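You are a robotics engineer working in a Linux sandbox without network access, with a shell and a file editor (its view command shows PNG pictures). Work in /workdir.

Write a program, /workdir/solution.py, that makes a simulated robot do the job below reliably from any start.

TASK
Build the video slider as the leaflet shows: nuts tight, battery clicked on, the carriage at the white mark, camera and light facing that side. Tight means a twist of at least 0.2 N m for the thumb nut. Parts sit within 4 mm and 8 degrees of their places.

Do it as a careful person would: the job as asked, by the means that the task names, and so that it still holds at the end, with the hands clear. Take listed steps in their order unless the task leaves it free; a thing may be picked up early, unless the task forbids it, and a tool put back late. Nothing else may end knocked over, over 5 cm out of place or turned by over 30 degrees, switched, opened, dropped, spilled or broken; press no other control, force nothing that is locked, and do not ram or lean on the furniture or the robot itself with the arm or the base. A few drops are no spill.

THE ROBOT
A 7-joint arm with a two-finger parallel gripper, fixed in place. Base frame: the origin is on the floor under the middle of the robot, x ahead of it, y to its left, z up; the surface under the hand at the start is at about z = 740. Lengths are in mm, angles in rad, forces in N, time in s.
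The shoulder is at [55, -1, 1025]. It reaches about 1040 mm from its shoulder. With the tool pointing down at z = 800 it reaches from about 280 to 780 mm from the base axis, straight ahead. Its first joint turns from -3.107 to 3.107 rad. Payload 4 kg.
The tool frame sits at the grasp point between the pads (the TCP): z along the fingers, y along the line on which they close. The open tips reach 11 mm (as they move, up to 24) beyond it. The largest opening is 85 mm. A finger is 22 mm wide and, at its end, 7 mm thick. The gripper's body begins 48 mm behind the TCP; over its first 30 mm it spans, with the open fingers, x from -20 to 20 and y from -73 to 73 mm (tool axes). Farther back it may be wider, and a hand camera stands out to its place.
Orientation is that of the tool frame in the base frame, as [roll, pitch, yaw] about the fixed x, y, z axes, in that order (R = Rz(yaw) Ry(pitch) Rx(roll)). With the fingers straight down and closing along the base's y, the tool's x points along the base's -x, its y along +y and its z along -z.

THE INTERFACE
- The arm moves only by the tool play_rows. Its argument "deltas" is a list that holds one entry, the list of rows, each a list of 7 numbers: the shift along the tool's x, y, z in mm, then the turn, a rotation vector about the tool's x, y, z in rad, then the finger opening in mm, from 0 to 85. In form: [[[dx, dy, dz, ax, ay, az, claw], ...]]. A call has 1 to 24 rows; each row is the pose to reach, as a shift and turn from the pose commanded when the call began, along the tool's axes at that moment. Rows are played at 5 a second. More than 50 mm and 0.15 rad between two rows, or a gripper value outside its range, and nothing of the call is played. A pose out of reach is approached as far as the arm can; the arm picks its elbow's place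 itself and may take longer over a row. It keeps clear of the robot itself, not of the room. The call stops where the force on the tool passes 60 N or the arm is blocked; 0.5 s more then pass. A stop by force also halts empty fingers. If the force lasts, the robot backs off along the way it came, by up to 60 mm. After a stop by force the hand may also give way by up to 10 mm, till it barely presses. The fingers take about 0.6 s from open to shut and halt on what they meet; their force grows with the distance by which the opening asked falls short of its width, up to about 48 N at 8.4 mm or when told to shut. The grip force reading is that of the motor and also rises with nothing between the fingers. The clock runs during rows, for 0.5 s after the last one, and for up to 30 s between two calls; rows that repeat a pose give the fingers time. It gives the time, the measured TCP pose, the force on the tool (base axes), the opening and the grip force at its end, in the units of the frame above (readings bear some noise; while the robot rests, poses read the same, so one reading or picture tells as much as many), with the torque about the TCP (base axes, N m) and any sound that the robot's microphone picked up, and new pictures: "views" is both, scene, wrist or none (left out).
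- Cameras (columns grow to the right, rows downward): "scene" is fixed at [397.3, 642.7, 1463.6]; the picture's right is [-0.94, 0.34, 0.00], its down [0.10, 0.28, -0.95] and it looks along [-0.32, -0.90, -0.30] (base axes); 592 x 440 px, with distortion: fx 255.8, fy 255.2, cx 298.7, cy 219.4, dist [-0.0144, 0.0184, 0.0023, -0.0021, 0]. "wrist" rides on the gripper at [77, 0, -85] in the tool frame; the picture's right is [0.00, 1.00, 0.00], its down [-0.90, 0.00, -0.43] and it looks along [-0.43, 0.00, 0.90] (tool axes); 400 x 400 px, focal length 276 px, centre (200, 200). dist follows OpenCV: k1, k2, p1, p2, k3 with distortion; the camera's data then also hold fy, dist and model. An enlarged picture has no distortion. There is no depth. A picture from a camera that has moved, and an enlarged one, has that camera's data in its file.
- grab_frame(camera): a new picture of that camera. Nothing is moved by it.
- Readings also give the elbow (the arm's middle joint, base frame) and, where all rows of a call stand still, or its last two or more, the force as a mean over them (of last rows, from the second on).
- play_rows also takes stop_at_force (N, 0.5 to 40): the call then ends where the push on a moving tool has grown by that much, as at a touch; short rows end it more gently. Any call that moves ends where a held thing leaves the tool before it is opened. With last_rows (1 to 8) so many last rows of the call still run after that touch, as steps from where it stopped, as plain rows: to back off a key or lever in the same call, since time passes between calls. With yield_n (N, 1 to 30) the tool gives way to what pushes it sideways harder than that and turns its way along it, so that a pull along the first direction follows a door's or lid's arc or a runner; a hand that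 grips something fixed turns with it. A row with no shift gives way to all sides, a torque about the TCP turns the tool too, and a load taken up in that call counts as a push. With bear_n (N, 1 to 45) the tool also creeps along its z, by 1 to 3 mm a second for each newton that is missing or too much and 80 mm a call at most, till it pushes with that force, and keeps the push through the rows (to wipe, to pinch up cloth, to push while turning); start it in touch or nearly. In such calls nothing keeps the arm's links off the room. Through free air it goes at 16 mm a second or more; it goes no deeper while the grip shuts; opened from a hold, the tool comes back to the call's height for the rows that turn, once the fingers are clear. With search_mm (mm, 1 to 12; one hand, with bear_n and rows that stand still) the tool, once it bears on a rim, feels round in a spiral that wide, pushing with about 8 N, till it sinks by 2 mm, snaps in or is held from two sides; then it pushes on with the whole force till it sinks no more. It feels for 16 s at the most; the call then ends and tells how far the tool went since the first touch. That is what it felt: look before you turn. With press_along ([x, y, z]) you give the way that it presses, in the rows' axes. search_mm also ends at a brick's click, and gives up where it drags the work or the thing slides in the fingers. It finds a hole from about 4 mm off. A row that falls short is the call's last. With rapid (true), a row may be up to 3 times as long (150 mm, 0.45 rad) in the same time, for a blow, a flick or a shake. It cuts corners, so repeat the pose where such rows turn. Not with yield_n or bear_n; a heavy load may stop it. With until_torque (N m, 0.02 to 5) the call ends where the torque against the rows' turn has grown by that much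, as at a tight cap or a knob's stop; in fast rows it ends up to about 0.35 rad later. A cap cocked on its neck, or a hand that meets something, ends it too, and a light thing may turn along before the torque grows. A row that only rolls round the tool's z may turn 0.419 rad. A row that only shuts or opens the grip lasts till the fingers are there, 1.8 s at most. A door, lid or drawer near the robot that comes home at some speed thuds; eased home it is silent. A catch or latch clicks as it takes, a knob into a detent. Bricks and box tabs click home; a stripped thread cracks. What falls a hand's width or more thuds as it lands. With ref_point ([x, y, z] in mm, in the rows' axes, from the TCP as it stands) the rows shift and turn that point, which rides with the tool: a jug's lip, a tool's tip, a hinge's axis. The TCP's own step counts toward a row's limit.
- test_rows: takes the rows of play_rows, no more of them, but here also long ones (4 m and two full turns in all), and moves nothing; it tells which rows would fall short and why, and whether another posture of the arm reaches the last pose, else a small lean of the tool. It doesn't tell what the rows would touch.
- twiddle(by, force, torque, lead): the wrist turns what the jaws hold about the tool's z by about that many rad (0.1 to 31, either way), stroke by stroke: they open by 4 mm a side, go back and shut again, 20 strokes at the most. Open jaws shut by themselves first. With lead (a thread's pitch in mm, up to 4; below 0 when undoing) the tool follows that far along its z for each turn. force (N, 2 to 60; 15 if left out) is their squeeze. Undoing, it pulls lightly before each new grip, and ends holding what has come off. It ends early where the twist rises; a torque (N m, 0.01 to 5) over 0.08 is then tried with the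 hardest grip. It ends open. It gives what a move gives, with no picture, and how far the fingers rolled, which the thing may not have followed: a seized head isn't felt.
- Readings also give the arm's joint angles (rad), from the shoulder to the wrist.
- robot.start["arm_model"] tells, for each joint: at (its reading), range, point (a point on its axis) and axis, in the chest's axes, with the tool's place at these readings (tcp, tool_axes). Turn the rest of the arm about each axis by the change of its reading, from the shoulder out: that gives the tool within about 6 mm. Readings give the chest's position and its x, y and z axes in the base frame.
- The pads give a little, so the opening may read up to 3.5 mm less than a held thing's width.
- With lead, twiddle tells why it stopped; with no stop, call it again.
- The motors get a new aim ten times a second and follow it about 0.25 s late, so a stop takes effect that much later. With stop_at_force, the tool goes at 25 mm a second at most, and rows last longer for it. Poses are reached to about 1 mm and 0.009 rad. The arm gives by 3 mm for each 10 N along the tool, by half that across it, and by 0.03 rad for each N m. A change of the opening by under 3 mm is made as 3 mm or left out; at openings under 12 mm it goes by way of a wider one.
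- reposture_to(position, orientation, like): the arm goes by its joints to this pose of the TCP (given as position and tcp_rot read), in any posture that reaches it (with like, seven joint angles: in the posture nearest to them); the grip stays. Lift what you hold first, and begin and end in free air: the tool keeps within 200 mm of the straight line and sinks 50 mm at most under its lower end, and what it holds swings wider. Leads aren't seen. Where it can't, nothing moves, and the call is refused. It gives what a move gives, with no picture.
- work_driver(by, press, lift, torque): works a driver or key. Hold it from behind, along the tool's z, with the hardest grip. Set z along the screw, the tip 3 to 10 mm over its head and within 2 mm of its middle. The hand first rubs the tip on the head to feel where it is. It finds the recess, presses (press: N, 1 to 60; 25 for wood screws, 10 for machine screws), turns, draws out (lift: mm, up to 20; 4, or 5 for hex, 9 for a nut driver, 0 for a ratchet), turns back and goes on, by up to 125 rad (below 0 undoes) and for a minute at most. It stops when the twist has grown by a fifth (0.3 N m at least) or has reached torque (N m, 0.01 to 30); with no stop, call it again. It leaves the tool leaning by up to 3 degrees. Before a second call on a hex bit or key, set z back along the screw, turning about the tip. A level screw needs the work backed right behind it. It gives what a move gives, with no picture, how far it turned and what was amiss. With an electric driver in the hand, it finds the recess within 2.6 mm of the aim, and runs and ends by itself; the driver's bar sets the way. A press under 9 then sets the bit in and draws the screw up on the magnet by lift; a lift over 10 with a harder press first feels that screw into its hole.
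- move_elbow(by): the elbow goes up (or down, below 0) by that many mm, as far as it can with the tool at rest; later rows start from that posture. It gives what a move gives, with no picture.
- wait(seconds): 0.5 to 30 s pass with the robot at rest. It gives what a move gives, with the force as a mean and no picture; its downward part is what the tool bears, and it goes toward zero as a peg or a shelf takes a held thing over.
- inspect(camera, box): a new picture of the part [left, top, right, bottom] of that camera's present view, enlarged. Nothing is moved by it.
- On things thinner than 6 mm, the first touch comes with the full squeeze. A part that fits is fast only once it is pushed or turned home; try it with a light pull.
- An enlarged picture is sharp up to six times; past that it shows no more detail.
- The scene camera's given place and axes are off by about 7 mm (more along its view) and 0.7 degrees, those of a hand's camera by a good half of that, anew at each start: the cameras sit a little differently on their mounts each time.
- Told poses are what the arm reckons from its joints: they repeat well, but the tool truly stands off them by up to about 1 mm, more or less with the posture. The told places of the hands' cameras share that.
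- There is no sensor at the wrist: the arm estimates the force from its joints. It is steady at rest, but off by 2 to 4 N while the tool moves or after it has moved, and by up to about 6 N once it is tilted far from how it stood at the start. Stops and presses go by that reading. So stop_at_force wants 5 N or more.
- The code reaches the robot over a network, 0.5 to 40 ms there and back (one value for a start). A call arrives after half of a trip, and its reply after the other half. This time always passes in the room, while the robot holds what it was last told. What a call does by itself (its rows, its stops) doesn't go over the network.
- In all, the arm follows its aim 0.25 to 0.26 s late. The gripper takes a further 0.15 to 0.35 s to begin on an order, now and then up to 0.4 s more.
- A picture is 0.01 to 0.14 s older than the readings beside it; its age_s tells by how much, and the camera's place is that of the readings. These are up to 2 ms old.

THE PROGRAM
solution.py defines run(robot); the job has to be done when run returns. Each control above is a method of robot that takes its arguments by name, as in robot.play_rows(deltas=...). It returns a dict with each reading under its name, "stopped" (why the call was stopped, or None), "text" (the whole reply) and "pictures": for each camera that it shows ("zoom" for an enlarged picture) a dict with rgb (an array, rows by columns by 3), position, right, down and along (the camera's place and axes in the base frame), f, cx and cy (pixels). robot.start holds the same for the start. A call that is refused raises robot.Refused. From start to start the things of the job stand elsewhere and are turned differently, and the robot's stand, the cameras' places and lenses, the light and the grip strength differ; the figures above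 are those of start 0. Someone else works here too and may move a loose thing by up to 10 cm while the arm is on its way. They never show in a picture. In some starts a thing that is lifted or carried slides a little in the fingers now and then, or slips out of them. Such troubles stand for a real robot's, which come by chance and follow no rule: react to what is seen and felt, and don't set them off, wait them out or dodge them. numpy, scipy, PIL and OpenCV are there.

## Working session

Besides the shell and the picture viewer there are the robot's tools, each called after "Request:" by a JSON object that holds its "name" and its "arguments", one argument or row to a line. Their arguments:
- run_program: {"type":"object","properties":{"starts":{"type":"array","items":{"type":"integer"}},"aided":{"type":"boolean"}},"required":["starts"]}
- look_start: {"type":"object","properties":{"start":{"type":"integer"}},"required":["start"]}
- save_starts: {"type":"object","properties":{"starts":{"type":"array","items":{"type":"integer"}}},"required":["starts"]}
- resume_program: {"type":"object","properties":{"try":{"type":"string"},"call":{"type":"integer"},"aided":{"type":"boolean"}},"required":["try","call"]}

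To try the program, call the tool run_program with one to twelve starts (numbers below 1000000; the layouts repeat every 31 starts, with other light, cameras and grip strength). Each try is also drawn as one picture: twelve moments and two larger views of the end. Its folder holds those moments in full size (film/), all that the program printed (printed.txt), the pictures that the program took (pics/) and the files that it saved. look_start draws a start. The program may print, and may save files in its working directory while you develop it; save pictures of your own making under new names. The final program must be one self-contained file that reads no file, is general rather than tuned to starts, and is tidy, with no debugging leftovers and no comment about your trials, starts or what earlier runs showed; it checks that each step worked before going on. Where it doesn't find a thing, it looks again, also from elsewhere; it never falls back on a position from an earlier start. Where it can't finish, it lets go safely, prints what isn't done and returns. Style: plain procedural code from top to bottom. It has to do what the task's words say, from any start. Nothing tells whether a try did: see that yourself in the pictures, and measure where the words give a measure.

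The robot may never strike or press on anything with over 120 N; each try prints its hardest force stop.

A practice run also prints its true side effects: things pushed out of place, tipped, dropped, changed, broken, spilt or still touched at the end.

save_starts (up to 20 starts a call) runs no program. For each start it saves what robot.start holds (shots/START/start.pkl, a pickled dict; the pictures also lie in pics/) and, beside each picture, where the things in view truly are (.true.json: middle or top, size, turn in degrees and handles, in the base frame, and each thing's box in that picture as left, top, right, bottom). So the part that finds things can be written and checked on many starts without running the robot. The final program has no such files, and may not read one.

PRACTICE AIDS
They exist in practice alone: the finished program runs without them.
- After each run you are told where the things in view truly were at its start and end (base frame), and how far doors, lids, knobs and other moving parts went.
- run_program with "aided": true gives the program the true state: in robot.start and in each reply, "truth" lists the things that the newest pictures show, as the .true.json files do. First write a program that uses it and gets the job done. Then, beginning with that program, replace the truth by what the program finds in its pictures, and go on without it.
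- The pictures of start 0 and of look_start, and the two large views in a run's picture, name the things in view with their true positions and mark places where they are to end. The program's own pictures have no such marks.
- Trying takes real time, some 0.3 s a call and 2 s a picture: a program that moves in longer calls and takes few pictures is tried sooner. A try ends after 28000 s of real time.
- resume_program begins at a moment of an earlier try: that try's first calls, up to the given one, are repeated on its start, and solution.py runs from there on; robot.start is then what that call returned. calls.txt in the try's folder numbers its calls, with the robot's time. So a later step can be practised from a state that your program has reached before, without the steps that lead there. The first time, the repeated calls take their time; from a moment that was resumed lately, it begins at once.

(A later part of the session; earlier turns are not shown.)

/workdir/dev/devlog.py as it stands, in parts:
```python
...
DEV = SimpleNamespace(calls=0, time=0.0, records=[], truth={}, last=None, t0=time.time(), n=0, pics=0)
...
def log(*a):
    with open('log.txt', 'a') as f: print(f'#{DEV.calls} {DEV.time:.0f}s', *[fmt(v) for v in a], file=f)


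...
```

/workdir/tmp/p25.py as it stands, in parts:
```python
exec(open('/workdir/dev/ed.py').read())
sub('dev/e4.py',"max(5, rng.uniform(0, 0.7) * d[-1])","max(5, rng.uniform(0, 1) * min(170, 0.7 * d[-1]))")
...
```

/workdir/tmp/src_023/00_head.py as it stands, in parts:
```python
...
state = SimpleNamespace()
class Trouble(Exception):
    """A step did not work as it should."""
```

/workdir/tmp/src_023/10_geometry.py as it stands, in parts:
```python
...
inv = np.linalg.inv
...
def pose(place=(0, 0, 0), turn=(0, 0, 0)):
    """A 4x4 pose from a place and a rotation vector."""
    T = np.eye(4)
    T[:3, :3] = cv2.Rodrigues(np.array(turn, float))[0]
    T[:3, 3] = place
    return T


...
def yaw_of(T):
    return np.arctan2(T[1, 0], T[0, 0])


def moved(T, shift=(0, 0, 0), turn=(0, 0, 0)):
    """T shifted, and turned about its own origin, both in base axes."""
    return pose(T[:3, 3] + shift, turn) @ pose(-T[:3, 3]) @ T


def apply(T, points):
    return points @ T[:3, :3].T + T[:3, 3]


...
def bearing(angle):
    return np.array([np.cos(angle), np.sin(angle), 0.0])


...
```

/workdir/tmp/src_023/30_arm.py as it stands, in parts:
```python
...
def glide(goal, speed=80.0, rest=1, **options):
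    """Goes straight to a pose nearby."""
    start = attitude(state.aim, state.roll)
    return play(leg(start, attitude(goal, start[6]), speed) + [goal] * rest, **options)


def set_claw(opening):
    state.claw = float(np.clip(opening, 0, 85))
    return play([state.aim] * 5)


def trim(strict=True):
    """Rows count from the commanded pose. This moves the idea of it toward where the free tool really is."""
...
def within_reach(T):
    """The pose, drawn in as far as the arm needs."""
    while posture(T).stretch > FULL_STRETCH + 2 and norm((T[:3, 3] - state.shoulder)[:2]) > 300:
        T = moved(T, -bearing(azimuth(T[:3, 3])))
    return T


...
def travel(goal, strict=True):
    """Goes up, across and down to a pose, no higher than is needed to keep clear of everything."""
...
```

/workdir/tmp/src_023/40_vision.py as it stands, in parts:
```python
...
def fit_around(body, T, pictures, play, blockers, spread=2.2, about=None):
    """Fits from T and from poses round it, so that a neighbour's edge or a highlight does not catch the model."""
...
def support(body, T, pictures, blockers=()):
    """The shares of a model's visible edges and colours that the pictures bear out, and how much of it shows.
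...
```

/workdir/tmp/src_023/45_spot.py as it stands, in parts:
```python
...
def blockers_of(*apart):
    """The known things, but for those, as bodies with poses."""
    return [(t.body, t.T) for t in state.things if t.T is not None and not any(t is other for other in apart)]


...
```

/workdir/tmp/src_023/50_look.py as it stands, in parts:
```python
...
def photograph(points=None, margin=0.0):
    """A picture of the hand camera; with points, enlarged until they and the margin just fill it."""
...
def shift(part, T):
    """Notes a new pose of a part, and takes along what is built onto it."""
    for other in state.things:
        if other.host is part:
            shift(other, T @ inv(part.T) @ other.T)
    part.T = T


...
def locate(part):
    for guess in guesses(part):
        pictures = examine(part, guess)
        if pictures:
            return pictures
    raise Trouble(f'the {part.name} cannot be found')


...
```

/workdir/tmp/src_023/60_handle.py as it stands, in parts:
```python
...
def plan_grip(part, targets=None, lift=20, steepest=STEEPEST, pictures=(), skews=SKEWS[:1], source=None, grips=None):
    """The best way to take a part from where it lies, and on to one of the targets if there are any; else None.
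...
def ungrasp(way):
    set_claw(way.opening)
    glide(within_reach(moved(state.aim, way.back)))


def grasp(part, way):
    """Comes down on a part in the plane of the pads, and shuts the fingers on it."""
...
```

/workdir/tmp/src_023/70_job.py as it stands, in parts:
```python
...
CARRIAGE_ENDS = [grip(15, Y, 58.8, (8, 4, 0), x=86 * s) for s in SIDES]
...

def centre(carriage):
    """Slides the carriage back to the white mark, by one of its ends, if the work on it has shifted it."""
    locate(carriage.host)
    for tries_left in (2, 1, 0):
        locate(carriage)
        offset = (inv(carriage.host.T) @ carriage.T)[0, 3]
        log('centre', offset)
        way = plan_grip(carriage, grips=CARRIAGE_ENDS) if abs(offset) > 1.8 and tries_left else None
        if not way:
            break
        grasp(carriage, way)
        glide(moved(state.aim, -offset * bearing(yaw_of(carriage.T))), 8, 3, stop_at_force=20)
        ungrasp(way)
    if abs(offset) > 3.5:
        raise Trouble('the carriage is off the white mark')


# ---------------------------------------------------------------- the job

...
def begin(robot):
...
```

```bash
cd /workdir && cat dev/build.py
```

```text
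"""build.py [final] [resume=runs/.../state_N.pkl] [exp=file]"""
import sys,glob,re,pickle
opt=dict(a.split('=') if '=' in a else (a,1) for a in sys.argv[1:])
s=''.join(open(f).read() for f in sorted(glob.glob('/workdir/src/*.py')))
if 'final' in opt:
    s=''.join(l for l in s.splitlines(True) if not re.match(r'\s*log(_\w+)?\(',l))
else:
    s+='\nRESUME = '+(repr(open(opt['resume'],'rb').read()) if 'resume' in opt else 'None')+'\n'+open('/workdir/dev/devlog.py').read()
    if 'exp' in opt: s+='\n'+open(opt['exp']).read()
compile(s,'solution.py','exec'); open('/workdir/solution.py','w').write(s); print(len(s.splitlines()),'lines')
```

```bash
cd /workdir && cat src/50_look.py
```

```text
# ---------------------------------------------------------------- looking

def viewfinder(tool):
    picture = frame(tool, state.lens)
    picture.load = apply(tool @ state.hold, state.held.body.cloud) if state.held else None
    return picture


def enlarged(left, top, side):
    box = [int(left), int(top), int(left) + int(side), int(top) + int(side)]
    return develop(state.robot.inspect(camera='wrist', box=box)['pictures']['zoom'])


def photograph(points=None, margin=0.0):
    """A picture of the hand camera; with points, enlarged until they and the margin just fill it."""
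    if points is None:
        return develop(state.robot.grab_frame(camera='wrist')['pictures']['wrist'])
    view = frame(state.tool, state.lens)
    pixels = project(view, np.vstack([points + margin * s * axis for axis in (X, Y, Z) for s in SIDES]))
    low, high = np.clip([pixels.min(axis=0), pixels.max(axis=0)], 0, view.size)
    side = int(np.clip((high - low).max() + 8, view.size / 5, view.size))
    return enlarged(*np.clip((low + high - side) / 2, 0, view.size - side), side)


def past_load(picture):
    """The same picture, with what the hand holds blanked out."""
    return SimpleNamespace(**{**vars(picture), 'load': viewfinder(picture.tool).load, 'cache': {}})


def aimed(target, side, span, twist):
    """The pose of the tool that shows the target clear of the fingers, from that side and distance."""
    T = tool_pose(target, swing(-Z, -side), twist) @ pose(turn=0.2 * Y)
    T[:3, 3] = target + side * span - T[:3, :3] @ state.mount[:3, 3]
    return T


def viewpoint(points, side, span, apart=()):
    """A free pose of the tool that shows the points, as nearly as may be from that side and distance."""
    target, others = points.mean(axis=0), blockers_of(state.held, *apart)
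    points = points[::len(points) // 40 + 1]
    twist, inward = attitude(state.aim, state.roll)[6], -bearing(azimuth(target))
    options = []
    for lean in (0, 0.25, 0.5, 0.8, 1.2, -0.25):
        for stretch in (1, 1.35, 0.8):
            for other in (twist, *np.linspace(-2.4, 2.4, 13)):
                T = aimed(target, unit(side + lean * inward), span * stretch, other)
                options.append((strain(T) + abs(lean) + 1.5 * abs(stretch - 1) + 0.1 * abs(other - twist), T))

    def drawbacks(T):
        seen = unblocked(viewfinder(T), points, others).mean()
        return 3 * (1 - seen) if room(T) > 25 and min(lowest(*item) for item in carried(T)) > BENCH + 80 else np.inf

    T = cheapest(options, drawbacks)[1]
    if T is None:
        raise Trouble('there is no place to look from')
    return T


def close_views(part, T, margin=25.0, turn=0.0):
    """Pictures of a part at that pose from two sides; of a long one, at each of its ends."""
    points, pictures = part.body.cloud, []
    if part.body.radius > LONG:
        regions = [(points[points[:, 0] * s > part.body.high[0] - 40], 0.55, yaw_of(T)) for s in SIDES]
    else:
        regions = [(points, 0.4, azimuth(T[:3, 3]) + TURN / 4)]
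    for region, slant, angle in sorted(regions, key=lambda entry: norm(apply(T, entry[0][0]) - state.tool[:3, 3])):
        region, across = apply(T, region), bearing(angle + turn)
        span = 175 + 1.3 * norm(region - region.mean(axis=0), axis=1).max()
        nearer = np.sign((state.tool[:3, 3] - region.mean(axis=0)) @ across + 1e-6)
        for s in (nearer, -nearer):
            travel(viewpoint(region, unit(Z + slant * s * across), span, [part]), strict=False)
            pictures.append(past_load(photograph(region, margin)))
    return pictures


def wide_views():
    """The whole view, and its two halves beyond the fingers enlarged."""
    size = len(state.lens['rgb'])
    return [past_load(p) for p in (photograph(), enlarged(0, 0, 0.6 * size), enlarged(0.4 * size, 0, 0.6 * size))]


def look_around(place):
    """Pictures of the bench about a place, from three sides."""
    points, pictures = place * (1, 1, 0) + Z * BENCH + patch(120, 60), []
    for angle in azimuth(place) + np.array([1.2, np.pi, -1.2]):
        travel(viewpoint(points, unit(Z + 0.3 * bearing(angle)), 380, state.things), strict=False)
        pictures += wide_views()
    return pictures


def sweep(twist):
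    """Pictures of all the bench that the arm can reach."""
    pictures = []
    start = np.sign(wrap(azimuth(state.tool[:3, 3]) - state.ahead) + 1e-6)
    for k, angle in enumerate(state.ahead + start * np.linspace(1.05, -1.05, 15)):
        radius, lean = ((740, 0.27), (470, 0.0))[k % 2]
        place = state.shoulder * (1, 1, 0) + radius * bearing(angle) + Z * BENCH
        travel(aimed(place, unit(Z - lean * bearing(angle)), 420, twist), strict=False)
        pictures += wide_views()
    return pictures


def whole_bench(step):
    """The places round the job that the arm can reach."""
    places = patch(580, step) + state.centre * (1, 1, 0)
    out = (places - state.shoulder) * (1, 1, 0)
    return places[(norm(out, axis=1) < 980) & (out @ bearing(state.ahead) > 120)]


def near(place, radius):
    return lambda step: place * (1, 1, 0) + patch(radius, step)


def ledges(part, level):
    """The places near a part where the top of some other thing could bear it at about that level."""
    def places(step):
        shifts = near(apply(part.T, part.body.middle), 120)(step)
        points = np.vstack([apply(T, body.cloud) for body, T in blockers_of(part, *named('leaflet'))])
        to_top, to_wall = (KDTree(points[points[:, 2] > level + h, :2]).query(shifts[:, :2])[0] for h in (-4, 10))
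        return shifts[(to_top < 18) & (to_wall > 5)]

    return places


# ---------------------------------------------------------------- finding

def thing(name, T=None):
    """A thing in the room. Once it is built in, it has a host and a seat in the host's frame."""
    kind = KINDS[name]
    return SimpleNamespace(name=name, kind=kind, body=kind.body, alike=kind.alike, T=T, host=None, seat=None,
                           fell=False, misses=[])


def shift(part, T):
    """Notes a new pose of a part, and takes along what is built onto it."""
    for other in state.things:
        if other.host is part:
            shift(other, T @ inv(part.T) @ other.T)
    part.T = T


def named(name):
    return [t for t in state.things if t.name == name]


def in_stand(T):
    foot = np.array([*T[:2, 3], BENCH + 10])
    return any(distance(t.body.solids, apply(inv(t.T), foot)) < 0 for t in named('stand') if t.T is not None)


def recognise(part, guess, pictures, others):
    """The pose about the guess that close pictures bear out best, as (quality, pose).

    A part that may have tumbled is tried on all its sides, and at last at every slant. An odd pose needs more proof.
    """
    def best():
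        T, doubt = max(results, key=lambda entry: (1 - entry[1]) * evidence(body, entry[0], pictures, others))
        return quality(body, T, pictures, others) - doubt, T

    kind, body, results = part.kind, part.body, []
    free = kind.grips and body.radius < LONG and not part.host
    starts = [guess] if play_of(kind, guess) is LOOSE else []
    if free and (starts or part.fell):
        level = lowest(body, guess)
        starts += [moved(T, (apply(guess, body.middle) - apply(T, body.middle)) * (1, 1, 0))
                   for T in resting(kind, level if level > BENCH + 4 else BENCH)]
    if guess[2, 2] > 0.95 and guess[2, 3] < BENCH + 30:
        stances = kind.stances[:1] if in_stand(guess) else kind.stances
        starts += [pose((*guess[:2, 3], S[2, 3]), yaw_of(guess) * Z) for S in stances]
    for start in starts:
        play = play_of(kind, start)
        found, T = settle(kind, start, pictures, others, play, 14, turned(kind, start, 3.5) if free else ())
        results.append((fit_around(body, T, pictures, play, others) if 0.15 < found < 0.8 else T, 0.06 * (play is LOOSE)))
    found, T = best()
    if part.fell and not part.host and 0.2 < found < 0.72:
        results.append((any_way_up(kind, apply(T, body.middle), pictures[-4:], others), 0.08))
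    log_sides([(evidence(body, T, pictures, others), quality(body, T, pictures, others), T) for T, _ in results])
    return best()


def examine(part, guess):
    """Looks closely whether the part is about there. If so, notes its pose and gives the pictures."""
    others, guess = blockers_of(part, state.held), righted(part.kind, guess)
    pictures = close_views(part, guess)
    found, T = recognise(part, guess, pictures, others)
    if 0.4 < found < 0.68:
        pictures += close_views(part, T, turn=1.2)
        found, T = recognise(part, T, pictures, others)
    log_fit('examine', part, found, T, pictures, others, len(pictures))
    elsewhere = part.T is None or norm(apply(T - part.T, part.body.middle)) > 20
    doubtful = elsewhere and found < (0.7 if part.fell else 0.8) and overlaps(part.kind, T, others)
    if doubtful or found < SURE + 0.08 * elsewhere:
        return []
    if part.alike is not part.kind.alike:
        T = max((T @ S for S in part.kind.alike), key=lambda U: U[:3, 2] @ part.T[:3, 2])
    shift(part, T)
    return pictures


def guesses(part):
    """Where a part may be: where it was, near there on the bench or on top of something, then anywhere."""
    def spotted(*searches):
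        others = blockers_of(part, state.held)
        found = [entry for stances, places in searches for entry in spot(kind, stances, places, pictures, others)]
        found.sort(key=first, reverse=True)
        log('spotted', part.name, [(round(q, 2), T[:3, 3].round(), T[2, :3].round(1)) for q, T in found[:4]])
        for _ in range(3):
            if found and found[0][0] > 0.3:
                best = found[0][1]
                found = [(q, T) for q, T in found if norm(apply(T - best, kind.body.middle)) > 25]
                yield best

    kind = part.kind
    tumbled = [T for T in resting(kind) if kind.grips and T[2, 2] < 0.9]
    if part.T is not None:
        yield part.T
        place = apply(part.T, kind.body.middle)
        pictures = look_around(place)
        if part.host:
            yield from spotted(([moved(part.T, -place * (1, 1, 0))], near(place, 120)))
            return
        yield from spotted((kind.stances + tumbled, near(place, 170)))
        if kind.grips:
            yield from spotted(*[(resting(kind, level), ledges(part, level)) for level in BENCH + np.arange(12, 140, 8)])
    for twist in (TURN / 4, -TURN / 4):
        pictures = sweep(twist)
        yield from spotted((kind.stances, whole_bench))
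        yield from spotted((tumbled, whole_bench))


def locate(part):
    for guess in guesses(part):
        pictures = examine(part, guess)
        if pictures:
            return pictures
    raise Trouble(f'the {part.name} cannot be found')


def calibrate(carriage):
    """Finds how the hand camera sits on its mount, and its colour cast, from views of the carriage."""
    body, T = carriage.body, carriage.T
    middle, sightings, greys = apply(T, body.middle), [], []
    way = 1 if state.roll > 0 else -1
    for twist, span, angle, slant in ((2.3, 300, 0, 0), (1.4, 280, 2.6, 0.4), (0.5, 380, 0.6, 0.3),
                                      (-0.4, 280, 2.8, 0.35), (-1.3, 300, -0.7, 0.35), (-2.2, 280, 3.8, 0.3)):
        poses = [aimed(middle, unit(Z + share * slant * bearing(azimuth(middle) + way * angle)), span, way * twist)
                 for share in (1, 0.5, 0)]
        travel(next((U for U in poses if strain(U) < 2), poses[-1]), strict=False)
        picture = photograph(apply(T, body.cloud), 20)
        found, U = settle(carriage.kind, T, [picture], (), (15, 15, 10, 0.03, 0.03, 0.2), 24)
        log_fit('calibrate', carriage, found, U, [picture], ())
        if found > SURE:
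            sightings.append((picture, inv(camera_of(picture)) @ U))
        pixels = picture.smooth[::5, ::5].reshape(-1, 3)
        greys.append(pixels[(pixels.min(axis=1) > np.maximum(0.7 * pixels.max(axis=1), 60)) & (pixels.max(axis=1) < 240)])
    if len(sightings) < 4:
        return False
    stiffness = np.diag(1 / np.square([20, 20, 0.3, 0.002, 0.002, 0.3, 4, 4, 6, 0.01, 0.01, 0.01]))
    change = np.zeros(12)
    for _ in range(3):
        normal, pull = stiffness.copy(), -stiffness @ change
        for picture, sighting in sightings:
            camera = camera_of(picture)
            seen, across, gap, weight = edge_terms(body, camera @ sighting, picture, 0.7)
            points = apply(T @ inv(camera @ sighting), seen)
            slopes = np.hstack([across, np.cross(points - middle - change[:3], across), -across @ camera[:3, :3],
                                -np.cross(points - camera[:3, 3], across) @ camera[:3, :3]])
            normal += slopes.T @ (slopes * weight[:, None])
            pull += slopes.T @ (weight * (gap + ((seen - points) * across).sum(axis=1)))
        change += np.linalg.solve(normal, pull)
        T = pose(middle + change[:3], change[3:6]) @ pose(-middle) @ carriage.T
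        state.mount = NOMINAL_MOUNT @ pose(change[6:9], change[9:])
    carriage.T = T
    state.cast = np.median(np.sqrt(3) * unit(np.vstack(greys)), axis=0).astype(np.float32)
    log('mount', change[6:9], change[9:] * 1000, 'cast', state.cast)
    return True


def find_carriage():
    """Looks round for the blue carriage, which is easy to tell even before the camera is calibrated."""
    kind, first_look = KINDS['carriage'], azimuth(state.tool[:3, 3])
    for angle in first_look + np.array([0, 0.5, -0.5, 1, -1, 0.25, -0.25, 0.75, -0.75, 1.5, -1.5]):
        place = state.shoulder * (1, 1, 0) + 500 * bearing(angle) + Z * BENCH
        travel(aimed(place, Z, 440, np.clip(state.roll, -2.3, 2.3)), strict=False)
        pictures = [photograph()]
        turns = turned(kind, kind.stances[0], 7)
        for T in search(kind.body, turns, near(place, 280)(7), 7, pictures, 2):
            found, T = settle(kind, T, pictures, (), (20, 20, 10, 0.03, 0.03, 0.3), 16, turns)
            carriage = thing('carriage', pose((*T[:2, 3], BENCH), Z * yaw_of(T)))
            log_fit('first', carriage, found, T, pictures, ())
            if found > SURE and coverage(kind.body, T, pictures, ()) > 0.9 and calibrate(carriage):
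                return carriage
    raise Trouble('the carriage cannot be found')


def find_leaflets(pictures):
    """Leaflets lean along the back of the bench, one of them behind the base. The hand has to keep clear of them."""
    kind, leaflets = KINDS['leaflet'], []
    turns = [pose(Z * (BENCH + 2), Z * (state.ahead - TURN / 4 + a)) @ pose(turn=1.05 * X) for a in spaced(-1, 1, 0.05)]
    middles = [state.centre + 120 * bearing(state.ahead)]
    for middle in middles:
        rough = search(kind.body, turns, near(middle, 160)(9), 9, pictures, 6)
        found, T = max([(0, None)] + [settle(kind, T, pictures, blockers_of(), LEANING, 12) for T in rough], key=first)
        log('leaflet', found, T if T is None else T[:3, 3].round())
        if found > (0.8 if leaflets else SURE):
            middles += [] if leaflets else [T[:3, 3] + 640 * s * T[:3, 0] for s in SIDES]
            leaflets.append(thing('leaflet', T))
    return leaflets


def find_rack(pictures):
    """The rack lies under one rod or both."""
    rough = [pose((*t.T[:2, 3], BENCH), yaw_of(t.T) * Z) @ pose(23.5 * s * Y)
             for t in named('rod') if t.T is not None for s in SIDES]
    found, T = max([(0, None)] + [settle(KINDS['rack'], T, pictures, blockers_of(), FLAT, 12) for T in rough], key=first)
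    log('rack', found)
    return [thing('rack', T)] if found > 0.3 else []


def pick_out(part, pictures):
    """Notes where a part shows in pictures of the whole bench. In doubt it is looked at closely."""
    stands = [t for t in named('stand') if t.T is not None and part.name in ('post', 'filter')]
    for places in [near(t.T[:3, 3], 80) for t in stands] + [whole_bench]:
        found = spot(part.kind, part.kind.stances, places, pictures, blockers_of(), 8)
        log('survey', part.name, [(round(q, 2), T[:3, 3].round()) for q, T in found[:3]])
        if found and found[0][0] > 0.65 and part.body.radius < LONG:
            part.T = found[0][1]
        if part.T is not None or any(examine(part, T) for q, T in found[:3] if q > 0.3):
            return


def survey():
    """Finds all the things of the job."""
    state.things.clear()
    state.things.append(find_carriage())
    state.centre = state.things[0].T[:3, 3]
    state.ahead = azimuth(state.centre)
    pictures = sweep(np.copysign(TURN / 4, state.roll))
    log_fit('overview', state.things[0], 0, state.things[0].T, pictures, ())
    for name, kind in list(KINDS.items())[1:]:
        for _ in range(kind.count):
            part = thing(name)
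            pick_out(part, pictures)
            state.things.append(part)
            if name == 'base':
                if part.T is None:
                    locate(part)
                state.centre = part.T[:3, 3]
                state.things += find_leaflets(pictures)
    state.things += find_rack(pictures)
    feet = np.vstack([apply(T, body.cloud)[:, :2] for body, T in blockers_of()])
    state.work_area = cv2.convexHull(feet.astype(np.float32))[:, 0]
```

```bash
cd /workdir && cat > dev/e5.py <<'EOF'
def experiment(robot):
    begin(robot)
    c = state.built['carriage']
    locate(c)
    T0 = c.T.copy()
    def where(tag):
        pictures, others = [photograph(apply(c.T, c.body.cloud), 8)], blockers_of(c)
        T = fit_around(c.body, c.T, pictures, (3, 1, 0.2, 0.002, 0.002, 0.005), others, 1.5)
        log(tag, 'carriage', (inv(T0) @ T)[:3, 3], 'q', support(c.body, T, pictures, others).edges, 'tool', (inv(T0) @ state.tool)[:3, 3], 'aim', (inv(T0) @ state.aim)[:3, 3], 'F', np.array(DEV.last['wrist_force']) @ T0[:3, :3], 'op', state.opening)
        shift(c, T0 @ pose((inv(T0) @ T)[0, 3] * X))
    for d in (3, -3, -3, 3, 2, -2):
        way = plan_grip(c, grips=CARRIAGE_ENDS)
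        log('way', way.hold[:3, 3], way.hold[:3, 2], 'd', d)
        T = c.T @ way.approach
        way.back = 40 * Z
        set_claw(way.opening)
        travel(within_reach(moved(T, way.back)))
        where('above')
        glide(T, stop_at_force=9); trim()
        where('round')
        set_claw(58.8 - 9)
        where('shut ')
        glide(moved(state.aim, d * bearing(yaw_of(c.T))), 8, 3, stop_at_force=20)
        shift(c, c.T @ pose(0.6 * d * X))
        where('slid ')
        set_claw(way.opening)
        where('open ')
        glide(within_reach(moved(state.aim, way.back)))
        where('back ')
    travel(state.home)
EOF
python3 dev/build.py resume=runs/023_start68/state_1133.pkl exp=dev/e5.py
```

```text
2222 lines
```

Request:
{"name": "resume_program", "arguments": {
  "try": "023_start68",
  "call": 1133
}}

```text
start 68: the program ran to its end; ended at 2712 s after 87 calls; force stops 0; side effects: none; picture: runs/024_start68/film.png
truly, at the start (base frame, mm): slider base middle [378.0, -488.0, 770.0], turned -134.0 degrees; rod saddle middle [488.0, -220.0, 750.0], turned -89.0 degrees; slider rod middle [270.0, -249.0, 759.0], turned -134.0 degrees; rod clamp middle [431.0, -285.0, 748.0], turned 93.0 degrees; rod saddle middle [465.0, -88.0, 750.0], turned -66.0 degrees; slider rod middle [297.0, -330.0, 747.0], turned -135.0 degrees; rod clamp middle [586.0, -308.0, 748.0], turned 150.0 degrees; carriage middle [306.0, -411.0, 753.0], turned -131.0 degrees; camera riser middle [414.0, -48.0, 756.0], turned 131.0 degrees; mini camera middle [167.0, -655.0, 764.0], turned -160.0 degrees; accessory post middle [107.0, -473.0, 780.0], turned -137.0 degrees; accessory post middle [59.0, -517.0, 780.0], turned -137.0 degrees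; memory drive middle [11.0, -620.0, 766.0], turned -119.0 degrees; microphone middle [309.0, -716.0, 770.0], turned 0.0 degrees; windscreen middle [-5.0, -734.0, 761.0], turned 62.0 degrees; cube light middle [64.0, -669.0, 762.0], turned -156.0 degrees
truly, at the end (base frame, mm): slider base middle [378.0, -488.0, 770.0], turned -134.0 degrees; rod saddle middle [269.0, -604.0, 762.0], turned -134.0 degrees; slider rod middle [391.0, -502.0, 772.0], turned 46.0 degrees; rod clamp middle [488.0, -374.0, 780.0], turned 45.0 degrees; rod saddle middle [488.0, -375.0, 762.0], turned -134.0 degrees; slider rod middle [366.0, -476.0, 772.0], turned -134.0 degrees; rod clamp middle [269.0, -604.0, 780.0], turned 45.0 degrees; carriage middle [377.0, -491.0, 787.0], turned -134.0 degrees; bubble level middle [411.0, -457.0, 803.0], turned -125.0 degrees; camera riser middle [378.0, -491.0, 808.0], turned 46.0 degrees; mini camera middle [373.0, -487.0, 840.0], turned -134.0 degrees; accessory post middle [433.0, -433.0, 819.0], turned 136.0 degrees; memory drive middle [346.0, -525.0, 810.0], turned 46.0 degrees; microphone middle [433.0, -433.0, 868.0], turned 47.0 degrees; windscreen middle [433.0, -433.0, 889.0], turned 70.0 degrees; cube light middle [319.0, -546.0, 860.0], turned -133.0 degrees
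```

```bash
cd /workdir && cut -d' ' -f3- runs/024_start68/log.txt | cut -c1-170
```

```text
fit1 examine carriage q 0.82 [378.3 -491.6 774.1] 2 
way [-93.75 0 22.75] [0.71 0 -0.71] d 3
above carriage [-0.79 0.38 -0.07] q 0.84 tool [-93.77 -0.28 62.47] aim [-93.96 0.17 62.61] F [-0.96 -1.16 1.81] op 74.20
round carriage [-0.85 0.07 -0] q 0.04 tool [-93.85 0.04 22.46] aim [-93.8 0.02 22.6] F [-1.37 -0.44 2.09] op 74.20
shut  carriage [-0.92 0.09 -0] q 0.00 tool [-94.01 -0.52 22.87] aim [-93.8 0.02 22.6] F [-2.14 -2.95 3.02] op 59.20
slid  carriage [0.88 0 0] q 0.00 tool [-93.16 -0.82 22.68] aim [-90.8 0.02 22.63] F [-3.66 -1.37 2.59] op 59.20
open  carriage [-0.65 0.52 -0.02] q 0.02 tool [-91.02 0.13 22.89] aim [-90.8 0.02 22.63] F [-2.09 -0.27 3.08] op 73.60
back  carriage [0 0.44 -0.02] q 0.85 tool [-91.99 0.62 63.28] aim [-91.2 0.63 62.63] F [-0.66 0.12 2.39] op 73.90
way [-93.75 0 22.75] [0.71 0 -0.71] d -3
above carriage [-0.16 0.29 -0.04] q 0.85 tool [-94.26 0.23 62.86] aim [-94.2 0.42 62.8] F [-1.08 -0.16 1.89] op 73.90
round carriage [-1.02 2.07 -0.04] q 0.45 tool [-93.78 0.26 22.86] aim [-93.76 0.13 22.8] F [-1.18 -1.08 2.21] op 73.90
shut  carriage [-0.64 -1.5 0.01] q 0.77 tool [-93.94 -0.58 23.37] aim [-93.76 0.13 22.8] F [-1.36 -3.19 2.24] op 59.20
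slid  carriage [-1.73 -1.94 -0] q 0.73 tool [-94.08 -0.58 23.37] aim [-96.76 0.13 22.77] F [2.8 -4.19 2.19] op 59.20
open  carriage [-1.01 -1.96 -0] q 0.69 tool [-94.08 -0.58 23.37] aim [-96.76 0.13 22.77] F [-0.88 -0.81 1.2] op 73.90
back  carriage [-0.19 0.32 -0.14] q 0.83 tool [-97.29 0.64 62.62] aim [-97.16 0.74 62.77] F [-0.96 -0.86 2.6] op 73.90
way [-93.75 0 22.75] [0.71 0 -0.71] d -3
above carriage [0.33 0.11 -0.01] q 0.85 tool [-94.32 0.59 62.95] aim [-94.33 0.6 62.85] F [-0.45 0.05 2.5] op 73.90
round carriage [1.45 1 -0.01] q 0.08 tool [-94.07 -0.02 23.06] aim [-94 -0.01 22.9] F [-0.6 0.2 3.39] op 73.90
shut  carriage [0.81 1.79 -0.03] q 0.39 tool [-94.22 -0.58 23.16] aim [-94 -0.01 22.9] F [-0.37 -2.63 3.34] op 59.20
slid  carriage [-0.99 -0 0] q 0.00 tool [-94.36 -0.58 22.86] aim [-97 -0.01 22.87] F [3.35 -3.9 3.49] op 59.20
open  carriage [-1.74 1.87 -0.04] q 0.10 tool [-94.36 -0.58 22.86] aim [-97 -0.01 22.87] F [-0.31 0.05 2.9] op 73.90
back  carriage [-0.87 0.4 -0.01] q 0.83 tool [-97.79 0.73 62.82] aim [-97.4 0.6 62.87] F [-1.37 -0.87 1.3] op 73.90
way [-93.75 0 22.75] [0.71 0 -0.71] d 3
above carriage [0.04 0.3 -0.06] q 0.87 tool [-94.74 0.74 62.85] aim [-94.88 0.68 62.79] F [-0.95 -0.3 2] op 73.90
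round carriage [-0.92 2.14 -0.05] q 0.21 tool [-94.92 -0.29 22.75] aim [-94.77 -0.14 22.75] F [-1.23 -0.59 1.3] op 73.90
shut  carriage [-1.27 1.45 -0.03] q 0.10 tool [-95 -0.64 23.06] aim [-94.77 -0.14 22.75] F [-1.97 -1.84 2.21] op 59.20
slid  carriage [1.77 0.85 -0] q 0.31 tool [-94.86 -0.64 23.16] aim [-91.77 -0.14 22.78] F [-5.52 -1.6 3.77] op 59.20
open  carriage [1.77 0 0] q 0.00 tool [-94.86 -0.64 23.16] aim [-91.77 -0.14 22.78] F [-1.92 0.42 1.87] op 73.90
back  carriage [0.39 0.53 -0.14] q 0.85 tool [-92.4 0.9 62.47] aim [-92.16 0.47 62.77] F [-0.96 -0.72 2.3] op 73.90
way [-93.75 0 22.75] [0.71 0 -0.71] d 2
above carriage [-0.2 0.32 -0.07] q 0.86 tool [-93.54 0.78 62.46] aim [-93.65 0.7 62.6] F [-0.31 -0.83 0.81] op 73.90
round carriage [-1.59 0.35 -0.02] q 0.11 tool [-93.01 -0.26 22.67] aim [-93.18 -0.13 22.71] F [-1.79 -0.43 1.79] op 73.90
shut  carriage [-2.84 0.19 -0.01] q 0.05 tool [-93.58 -0.53 22.87] aim [-93.18 -0.13 22.71] F [-0.96 -0.58 2.8] op 59.20
slid  carriage [0 -0.65 0.03] q 0.20 tool [-93.44 -0.39 22.87] aim [-91.18 -0.13 22.73] F [-3.97 -2.63 3.1] op 59.20
open  carriage [-1.89 0.95 -0.03] q 0.21 tool [-91.23 0.2 22.78] aim [-91.18 -0.13 22.73] F [-1.15 -0.09 2.09] op 73.90
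back  carriage [-0.41 0.45 -0.01] q 0.88 tool [-92.13 0.77 63.37] aim [-91.58 0.49 62.72] F [-1.24 -1.15 1.91] op 73.90
way [-93.75 0 22.75] [0.71 0 -0.71] d -2
above carriage [0.24 0.32 -0.13] q 0.86 tool [-94.81 0.67 62.65] aim [-94.69 0.64 62.69] F [-1.52 -0.58 2.09] op 73.90
round carriage [-0.67 2.09 -0.04] q 0.44 tool [-94.14 0.05 22.76] aim [-94.15 0.02 22.75] F [-0.05 -1.53 1.52] op 73.90
shut  carriage [-1.99 2.45 -0.1] q 0.45 tool [-94.37 -0.43 23.56] aim [-94.15 0.02 22.75] F [-0.16 -3.28 2.75] op 59.20
slid  carriage [-5.49 1.36 -0.07] q 0.43 tool [-94.37 -0.43 23.56] aim [-96.15 0.02 22.73] F [2.53 -2.77 2.77] op 59.20
open  carriage [-5.17 -0.39 0] q 0.48 tool [-96.11 0.38 23.23] aim [-96.15 0.02 22.73] F [-1.03 -1.23 1.61] op 73.90
back  carriage [-2.32 0.13 0.17] q 0.64 tool [-96.59 0.49 62.93] aim [-96.55 0.64 62.73] F [-1.38 -0.86 2.1] op 73.90
```

```bash
cd /workdir && cat dev/ed.py && cat > tmp/p26.py <<'EOF'
exec(open('/workdir/dev/ed.py').read())
import re
f='/workdir/src/70_job.py'
s=open(f).read()
old=s[s.index('def centre(carriage):'):s.index('# ---------------------------------------------------------------- the job')]
new='''def drag(direction, length):
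    """Moves what the fingers grip in small steps, until the readings show that it has gone that far."""
    start = state.tool
    for _ in range(int(length) + 8):
        stopped = glide(moved(state.aim, direction), 8, 2, stop_at_force=20)['stopped']
        log('drag', (state.tool - start)[:3, 3] @ direction)
        if stopped or (state.tool - start)[:3, 3] @ direction > length - 0.7:
            return


def centre(carriage):
    """Slides the carriage back to the white mark, by one of its ends, if the work on it has shifted it."""
    locate(carriage.host)
    for tries_left in (2, 1, 0):
        locate(carriage)
        offset = (inv(carriage.host.T) @ carriage.T)[0, 3]
        log('centre', offset)
        way = plan_grip(carriage, grips=CARRIAGE_ENDS) if abs(offset) > 1.8 and tries_left else None
        if not way:
            break
        grasp(carriage, way)
        drag(-np.sign(offset) * bearing(yaw_of(carriage.T)), abs(offset))
        ungrasp(way)
    if abs(offset) > 3.5:
        raise Trouble('the carriage is off the white mark')


'''
open(f,'w').write(s.replace(old,new))
EOF
python3 tmp/p26.py && cat > dev/e5.py <<'EOF'
def experiment(robot):
    begin(robot)
    c = state.built['carriage']
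    centre(c)
    for d in (-6, 9):
        way = plan_grip(c, grips=CARRIAGE_ENDS); grasp(c, way)
        drag(np.sign(d) * bearing(yaw_of(c.T)), abs(d)); ungrasp(way)
        log('moved by', d)
        centre(c)
    travel(state.home)
EOF
python3 dev/build.py resume=runs/023_start68/state_1133.pkl exp=dev/e5.py
```

```text
def sub(path, a, b):
    path='/workdir/'+path; s=open(path).read(); assert s.count(a)>=1, (path,a); open(path,'w').write(s.replace(a,b,1))
def swap(path, name, text):
    """replace a top-level function"""
    import re
    path='/workdir/'+path; s=open(path).read(); a=s.index(f'\ndef {name}(')+1
    m=re.search(r'\n\n\n(?=\S)',s[a:]); b=a+m.start()+1 if m else len(s)
    open(path,'w').write(s[:a]+text.strip('\n')+'\n'+s[b:] if text.strip() else s[:a]+s[b+2:])
2212 lines
```

Request:
{"name": "resume_program", "arguments": {
  "try": "023_start68",
  "call": 1133
}}

```text
start 68: the program ran to its end; ended at 2894 s after 134 calls; force stops 0; side effects: none; picture: runs/025_start68/film.png
truly, at the start (base frame, mm): slider base middle [378.0, -488.0, 770.0], turned -134.0 degrees; rod saddle middle [488.0, -220.0, 750.0], turned -89.0 degrees; slider rod middle [270.0, -249.0, 759.0], turned -134.0 degrees; rod clamp middle [431.0, -285.0, 748.0], turned 93.0 degrees; rod saddle middle [465.0, -88.0, 750.0], turned -66.0 degrees; slider rod middle [297.0, -330.0, 747.0], turned -135.0 degrees; rod clamp middle [586.0, -308.0, 748.0], turned 150.0 degrees; carriage middle [306.0, -411.0, 753.0], turned -131.0 degrees; camera riser middle [414.0, -48.0, 756.0], turned 131.0 degrees; mini camera middle [167.0, -655.0, 764.0], turned -160.0 degrees; accessory post middle [107.0, -473.0, 780.0], turned -137.0 degrees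; accessory post middle [59.0, -517.0, 780.0], turned -137.0 degrees; memory drive middle [11.0, -620.0, 766.0], turned -119.0 degrees; microphone middle [309.0, -716.0, 770.0], turned 0.0 degrees; windscreen middle [-5.0, -734.0, 761.0], turned 62.0 degrees; cube light middle [64.0, -669.0, 762.0], turned -156.0 degrees
truly, at the end (base frame, mm): slider base middle [378.0, -488.0, 770.0], turned -134.0 degrees; rod saddle middle [269.0, -604.0, 762.0], turned -134.0 degrees; slider rod middle [391.0, -502.0, 772.0], turned 46.0 degrees; rod clamp middle [488.0, -374.0, 780.0], turned 45.0 degrees; rod saddle middle [488.0, -375.0, 762.0], turned -134.0 degrees; slider rod middle [366.0, -476.0, 772.0], turned -134.0 degrees; rod clamp middle [269.0, -604.0, 780.0], turned 45.0 degrees; carriage middle [379.0, -489.0, 787.0], turned -134.0 degrees; bubble level middle [412.0, -455.0, 803.0], turned -126.0 degrees; camera riser middle [379.0, -490.0, 808.0], turned 46.0 degrees; mini camera middle [374.0, -486.0, 840.0], turned -134.0 degrees; accessory post middle [435.0, -432.0, 819.0], turned 136.0 degrees; memory drive middle [347.0, -523.0, 810.0], turned 46.0 degrees; microphone middle [435.0, -432.0, 868.0], turned 46.0 degrees; windscreen middle [435.0, -432.0, 889.0], turned 70.0 degrees; cube light middle [321.0, -544.0, 860.0], turned -133.0 degrees
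```

```bash
cd /workdir && grep -E "centre|drag|moved" runs/025_start68/log.txt | cut -d' ' -f3- | tr '\n' ';'; python3 dev/build.py
```

```text
centre 1.39;drag 0.07;drag 0.14;drag 0.57;drag 1.13;drag 2.19;drag 3.18;drag 4.59;drag 5.51;moved by -6;centre -3.55;drag 0.07;drag 0.14;drag 1.13;drag 2.05;drag 2.97;centre -1.35;drag 0.07;drag 0.14;drag 0.92;drag 1.63;drag 2.26;drag 3.11;drag 4.03;drag 4.95;drag 7.00;drag 7.14;drag 8.77;moved by 9;centre 7.32;drag 0.07;drag 0.07;drag 0.14;drag 0.28;drag 2.26;drag 2.26;drag 4.10;drag 5.02;drag 6.01;drag 6.08;drag 7.49;centre -0.29;2201 lines
```

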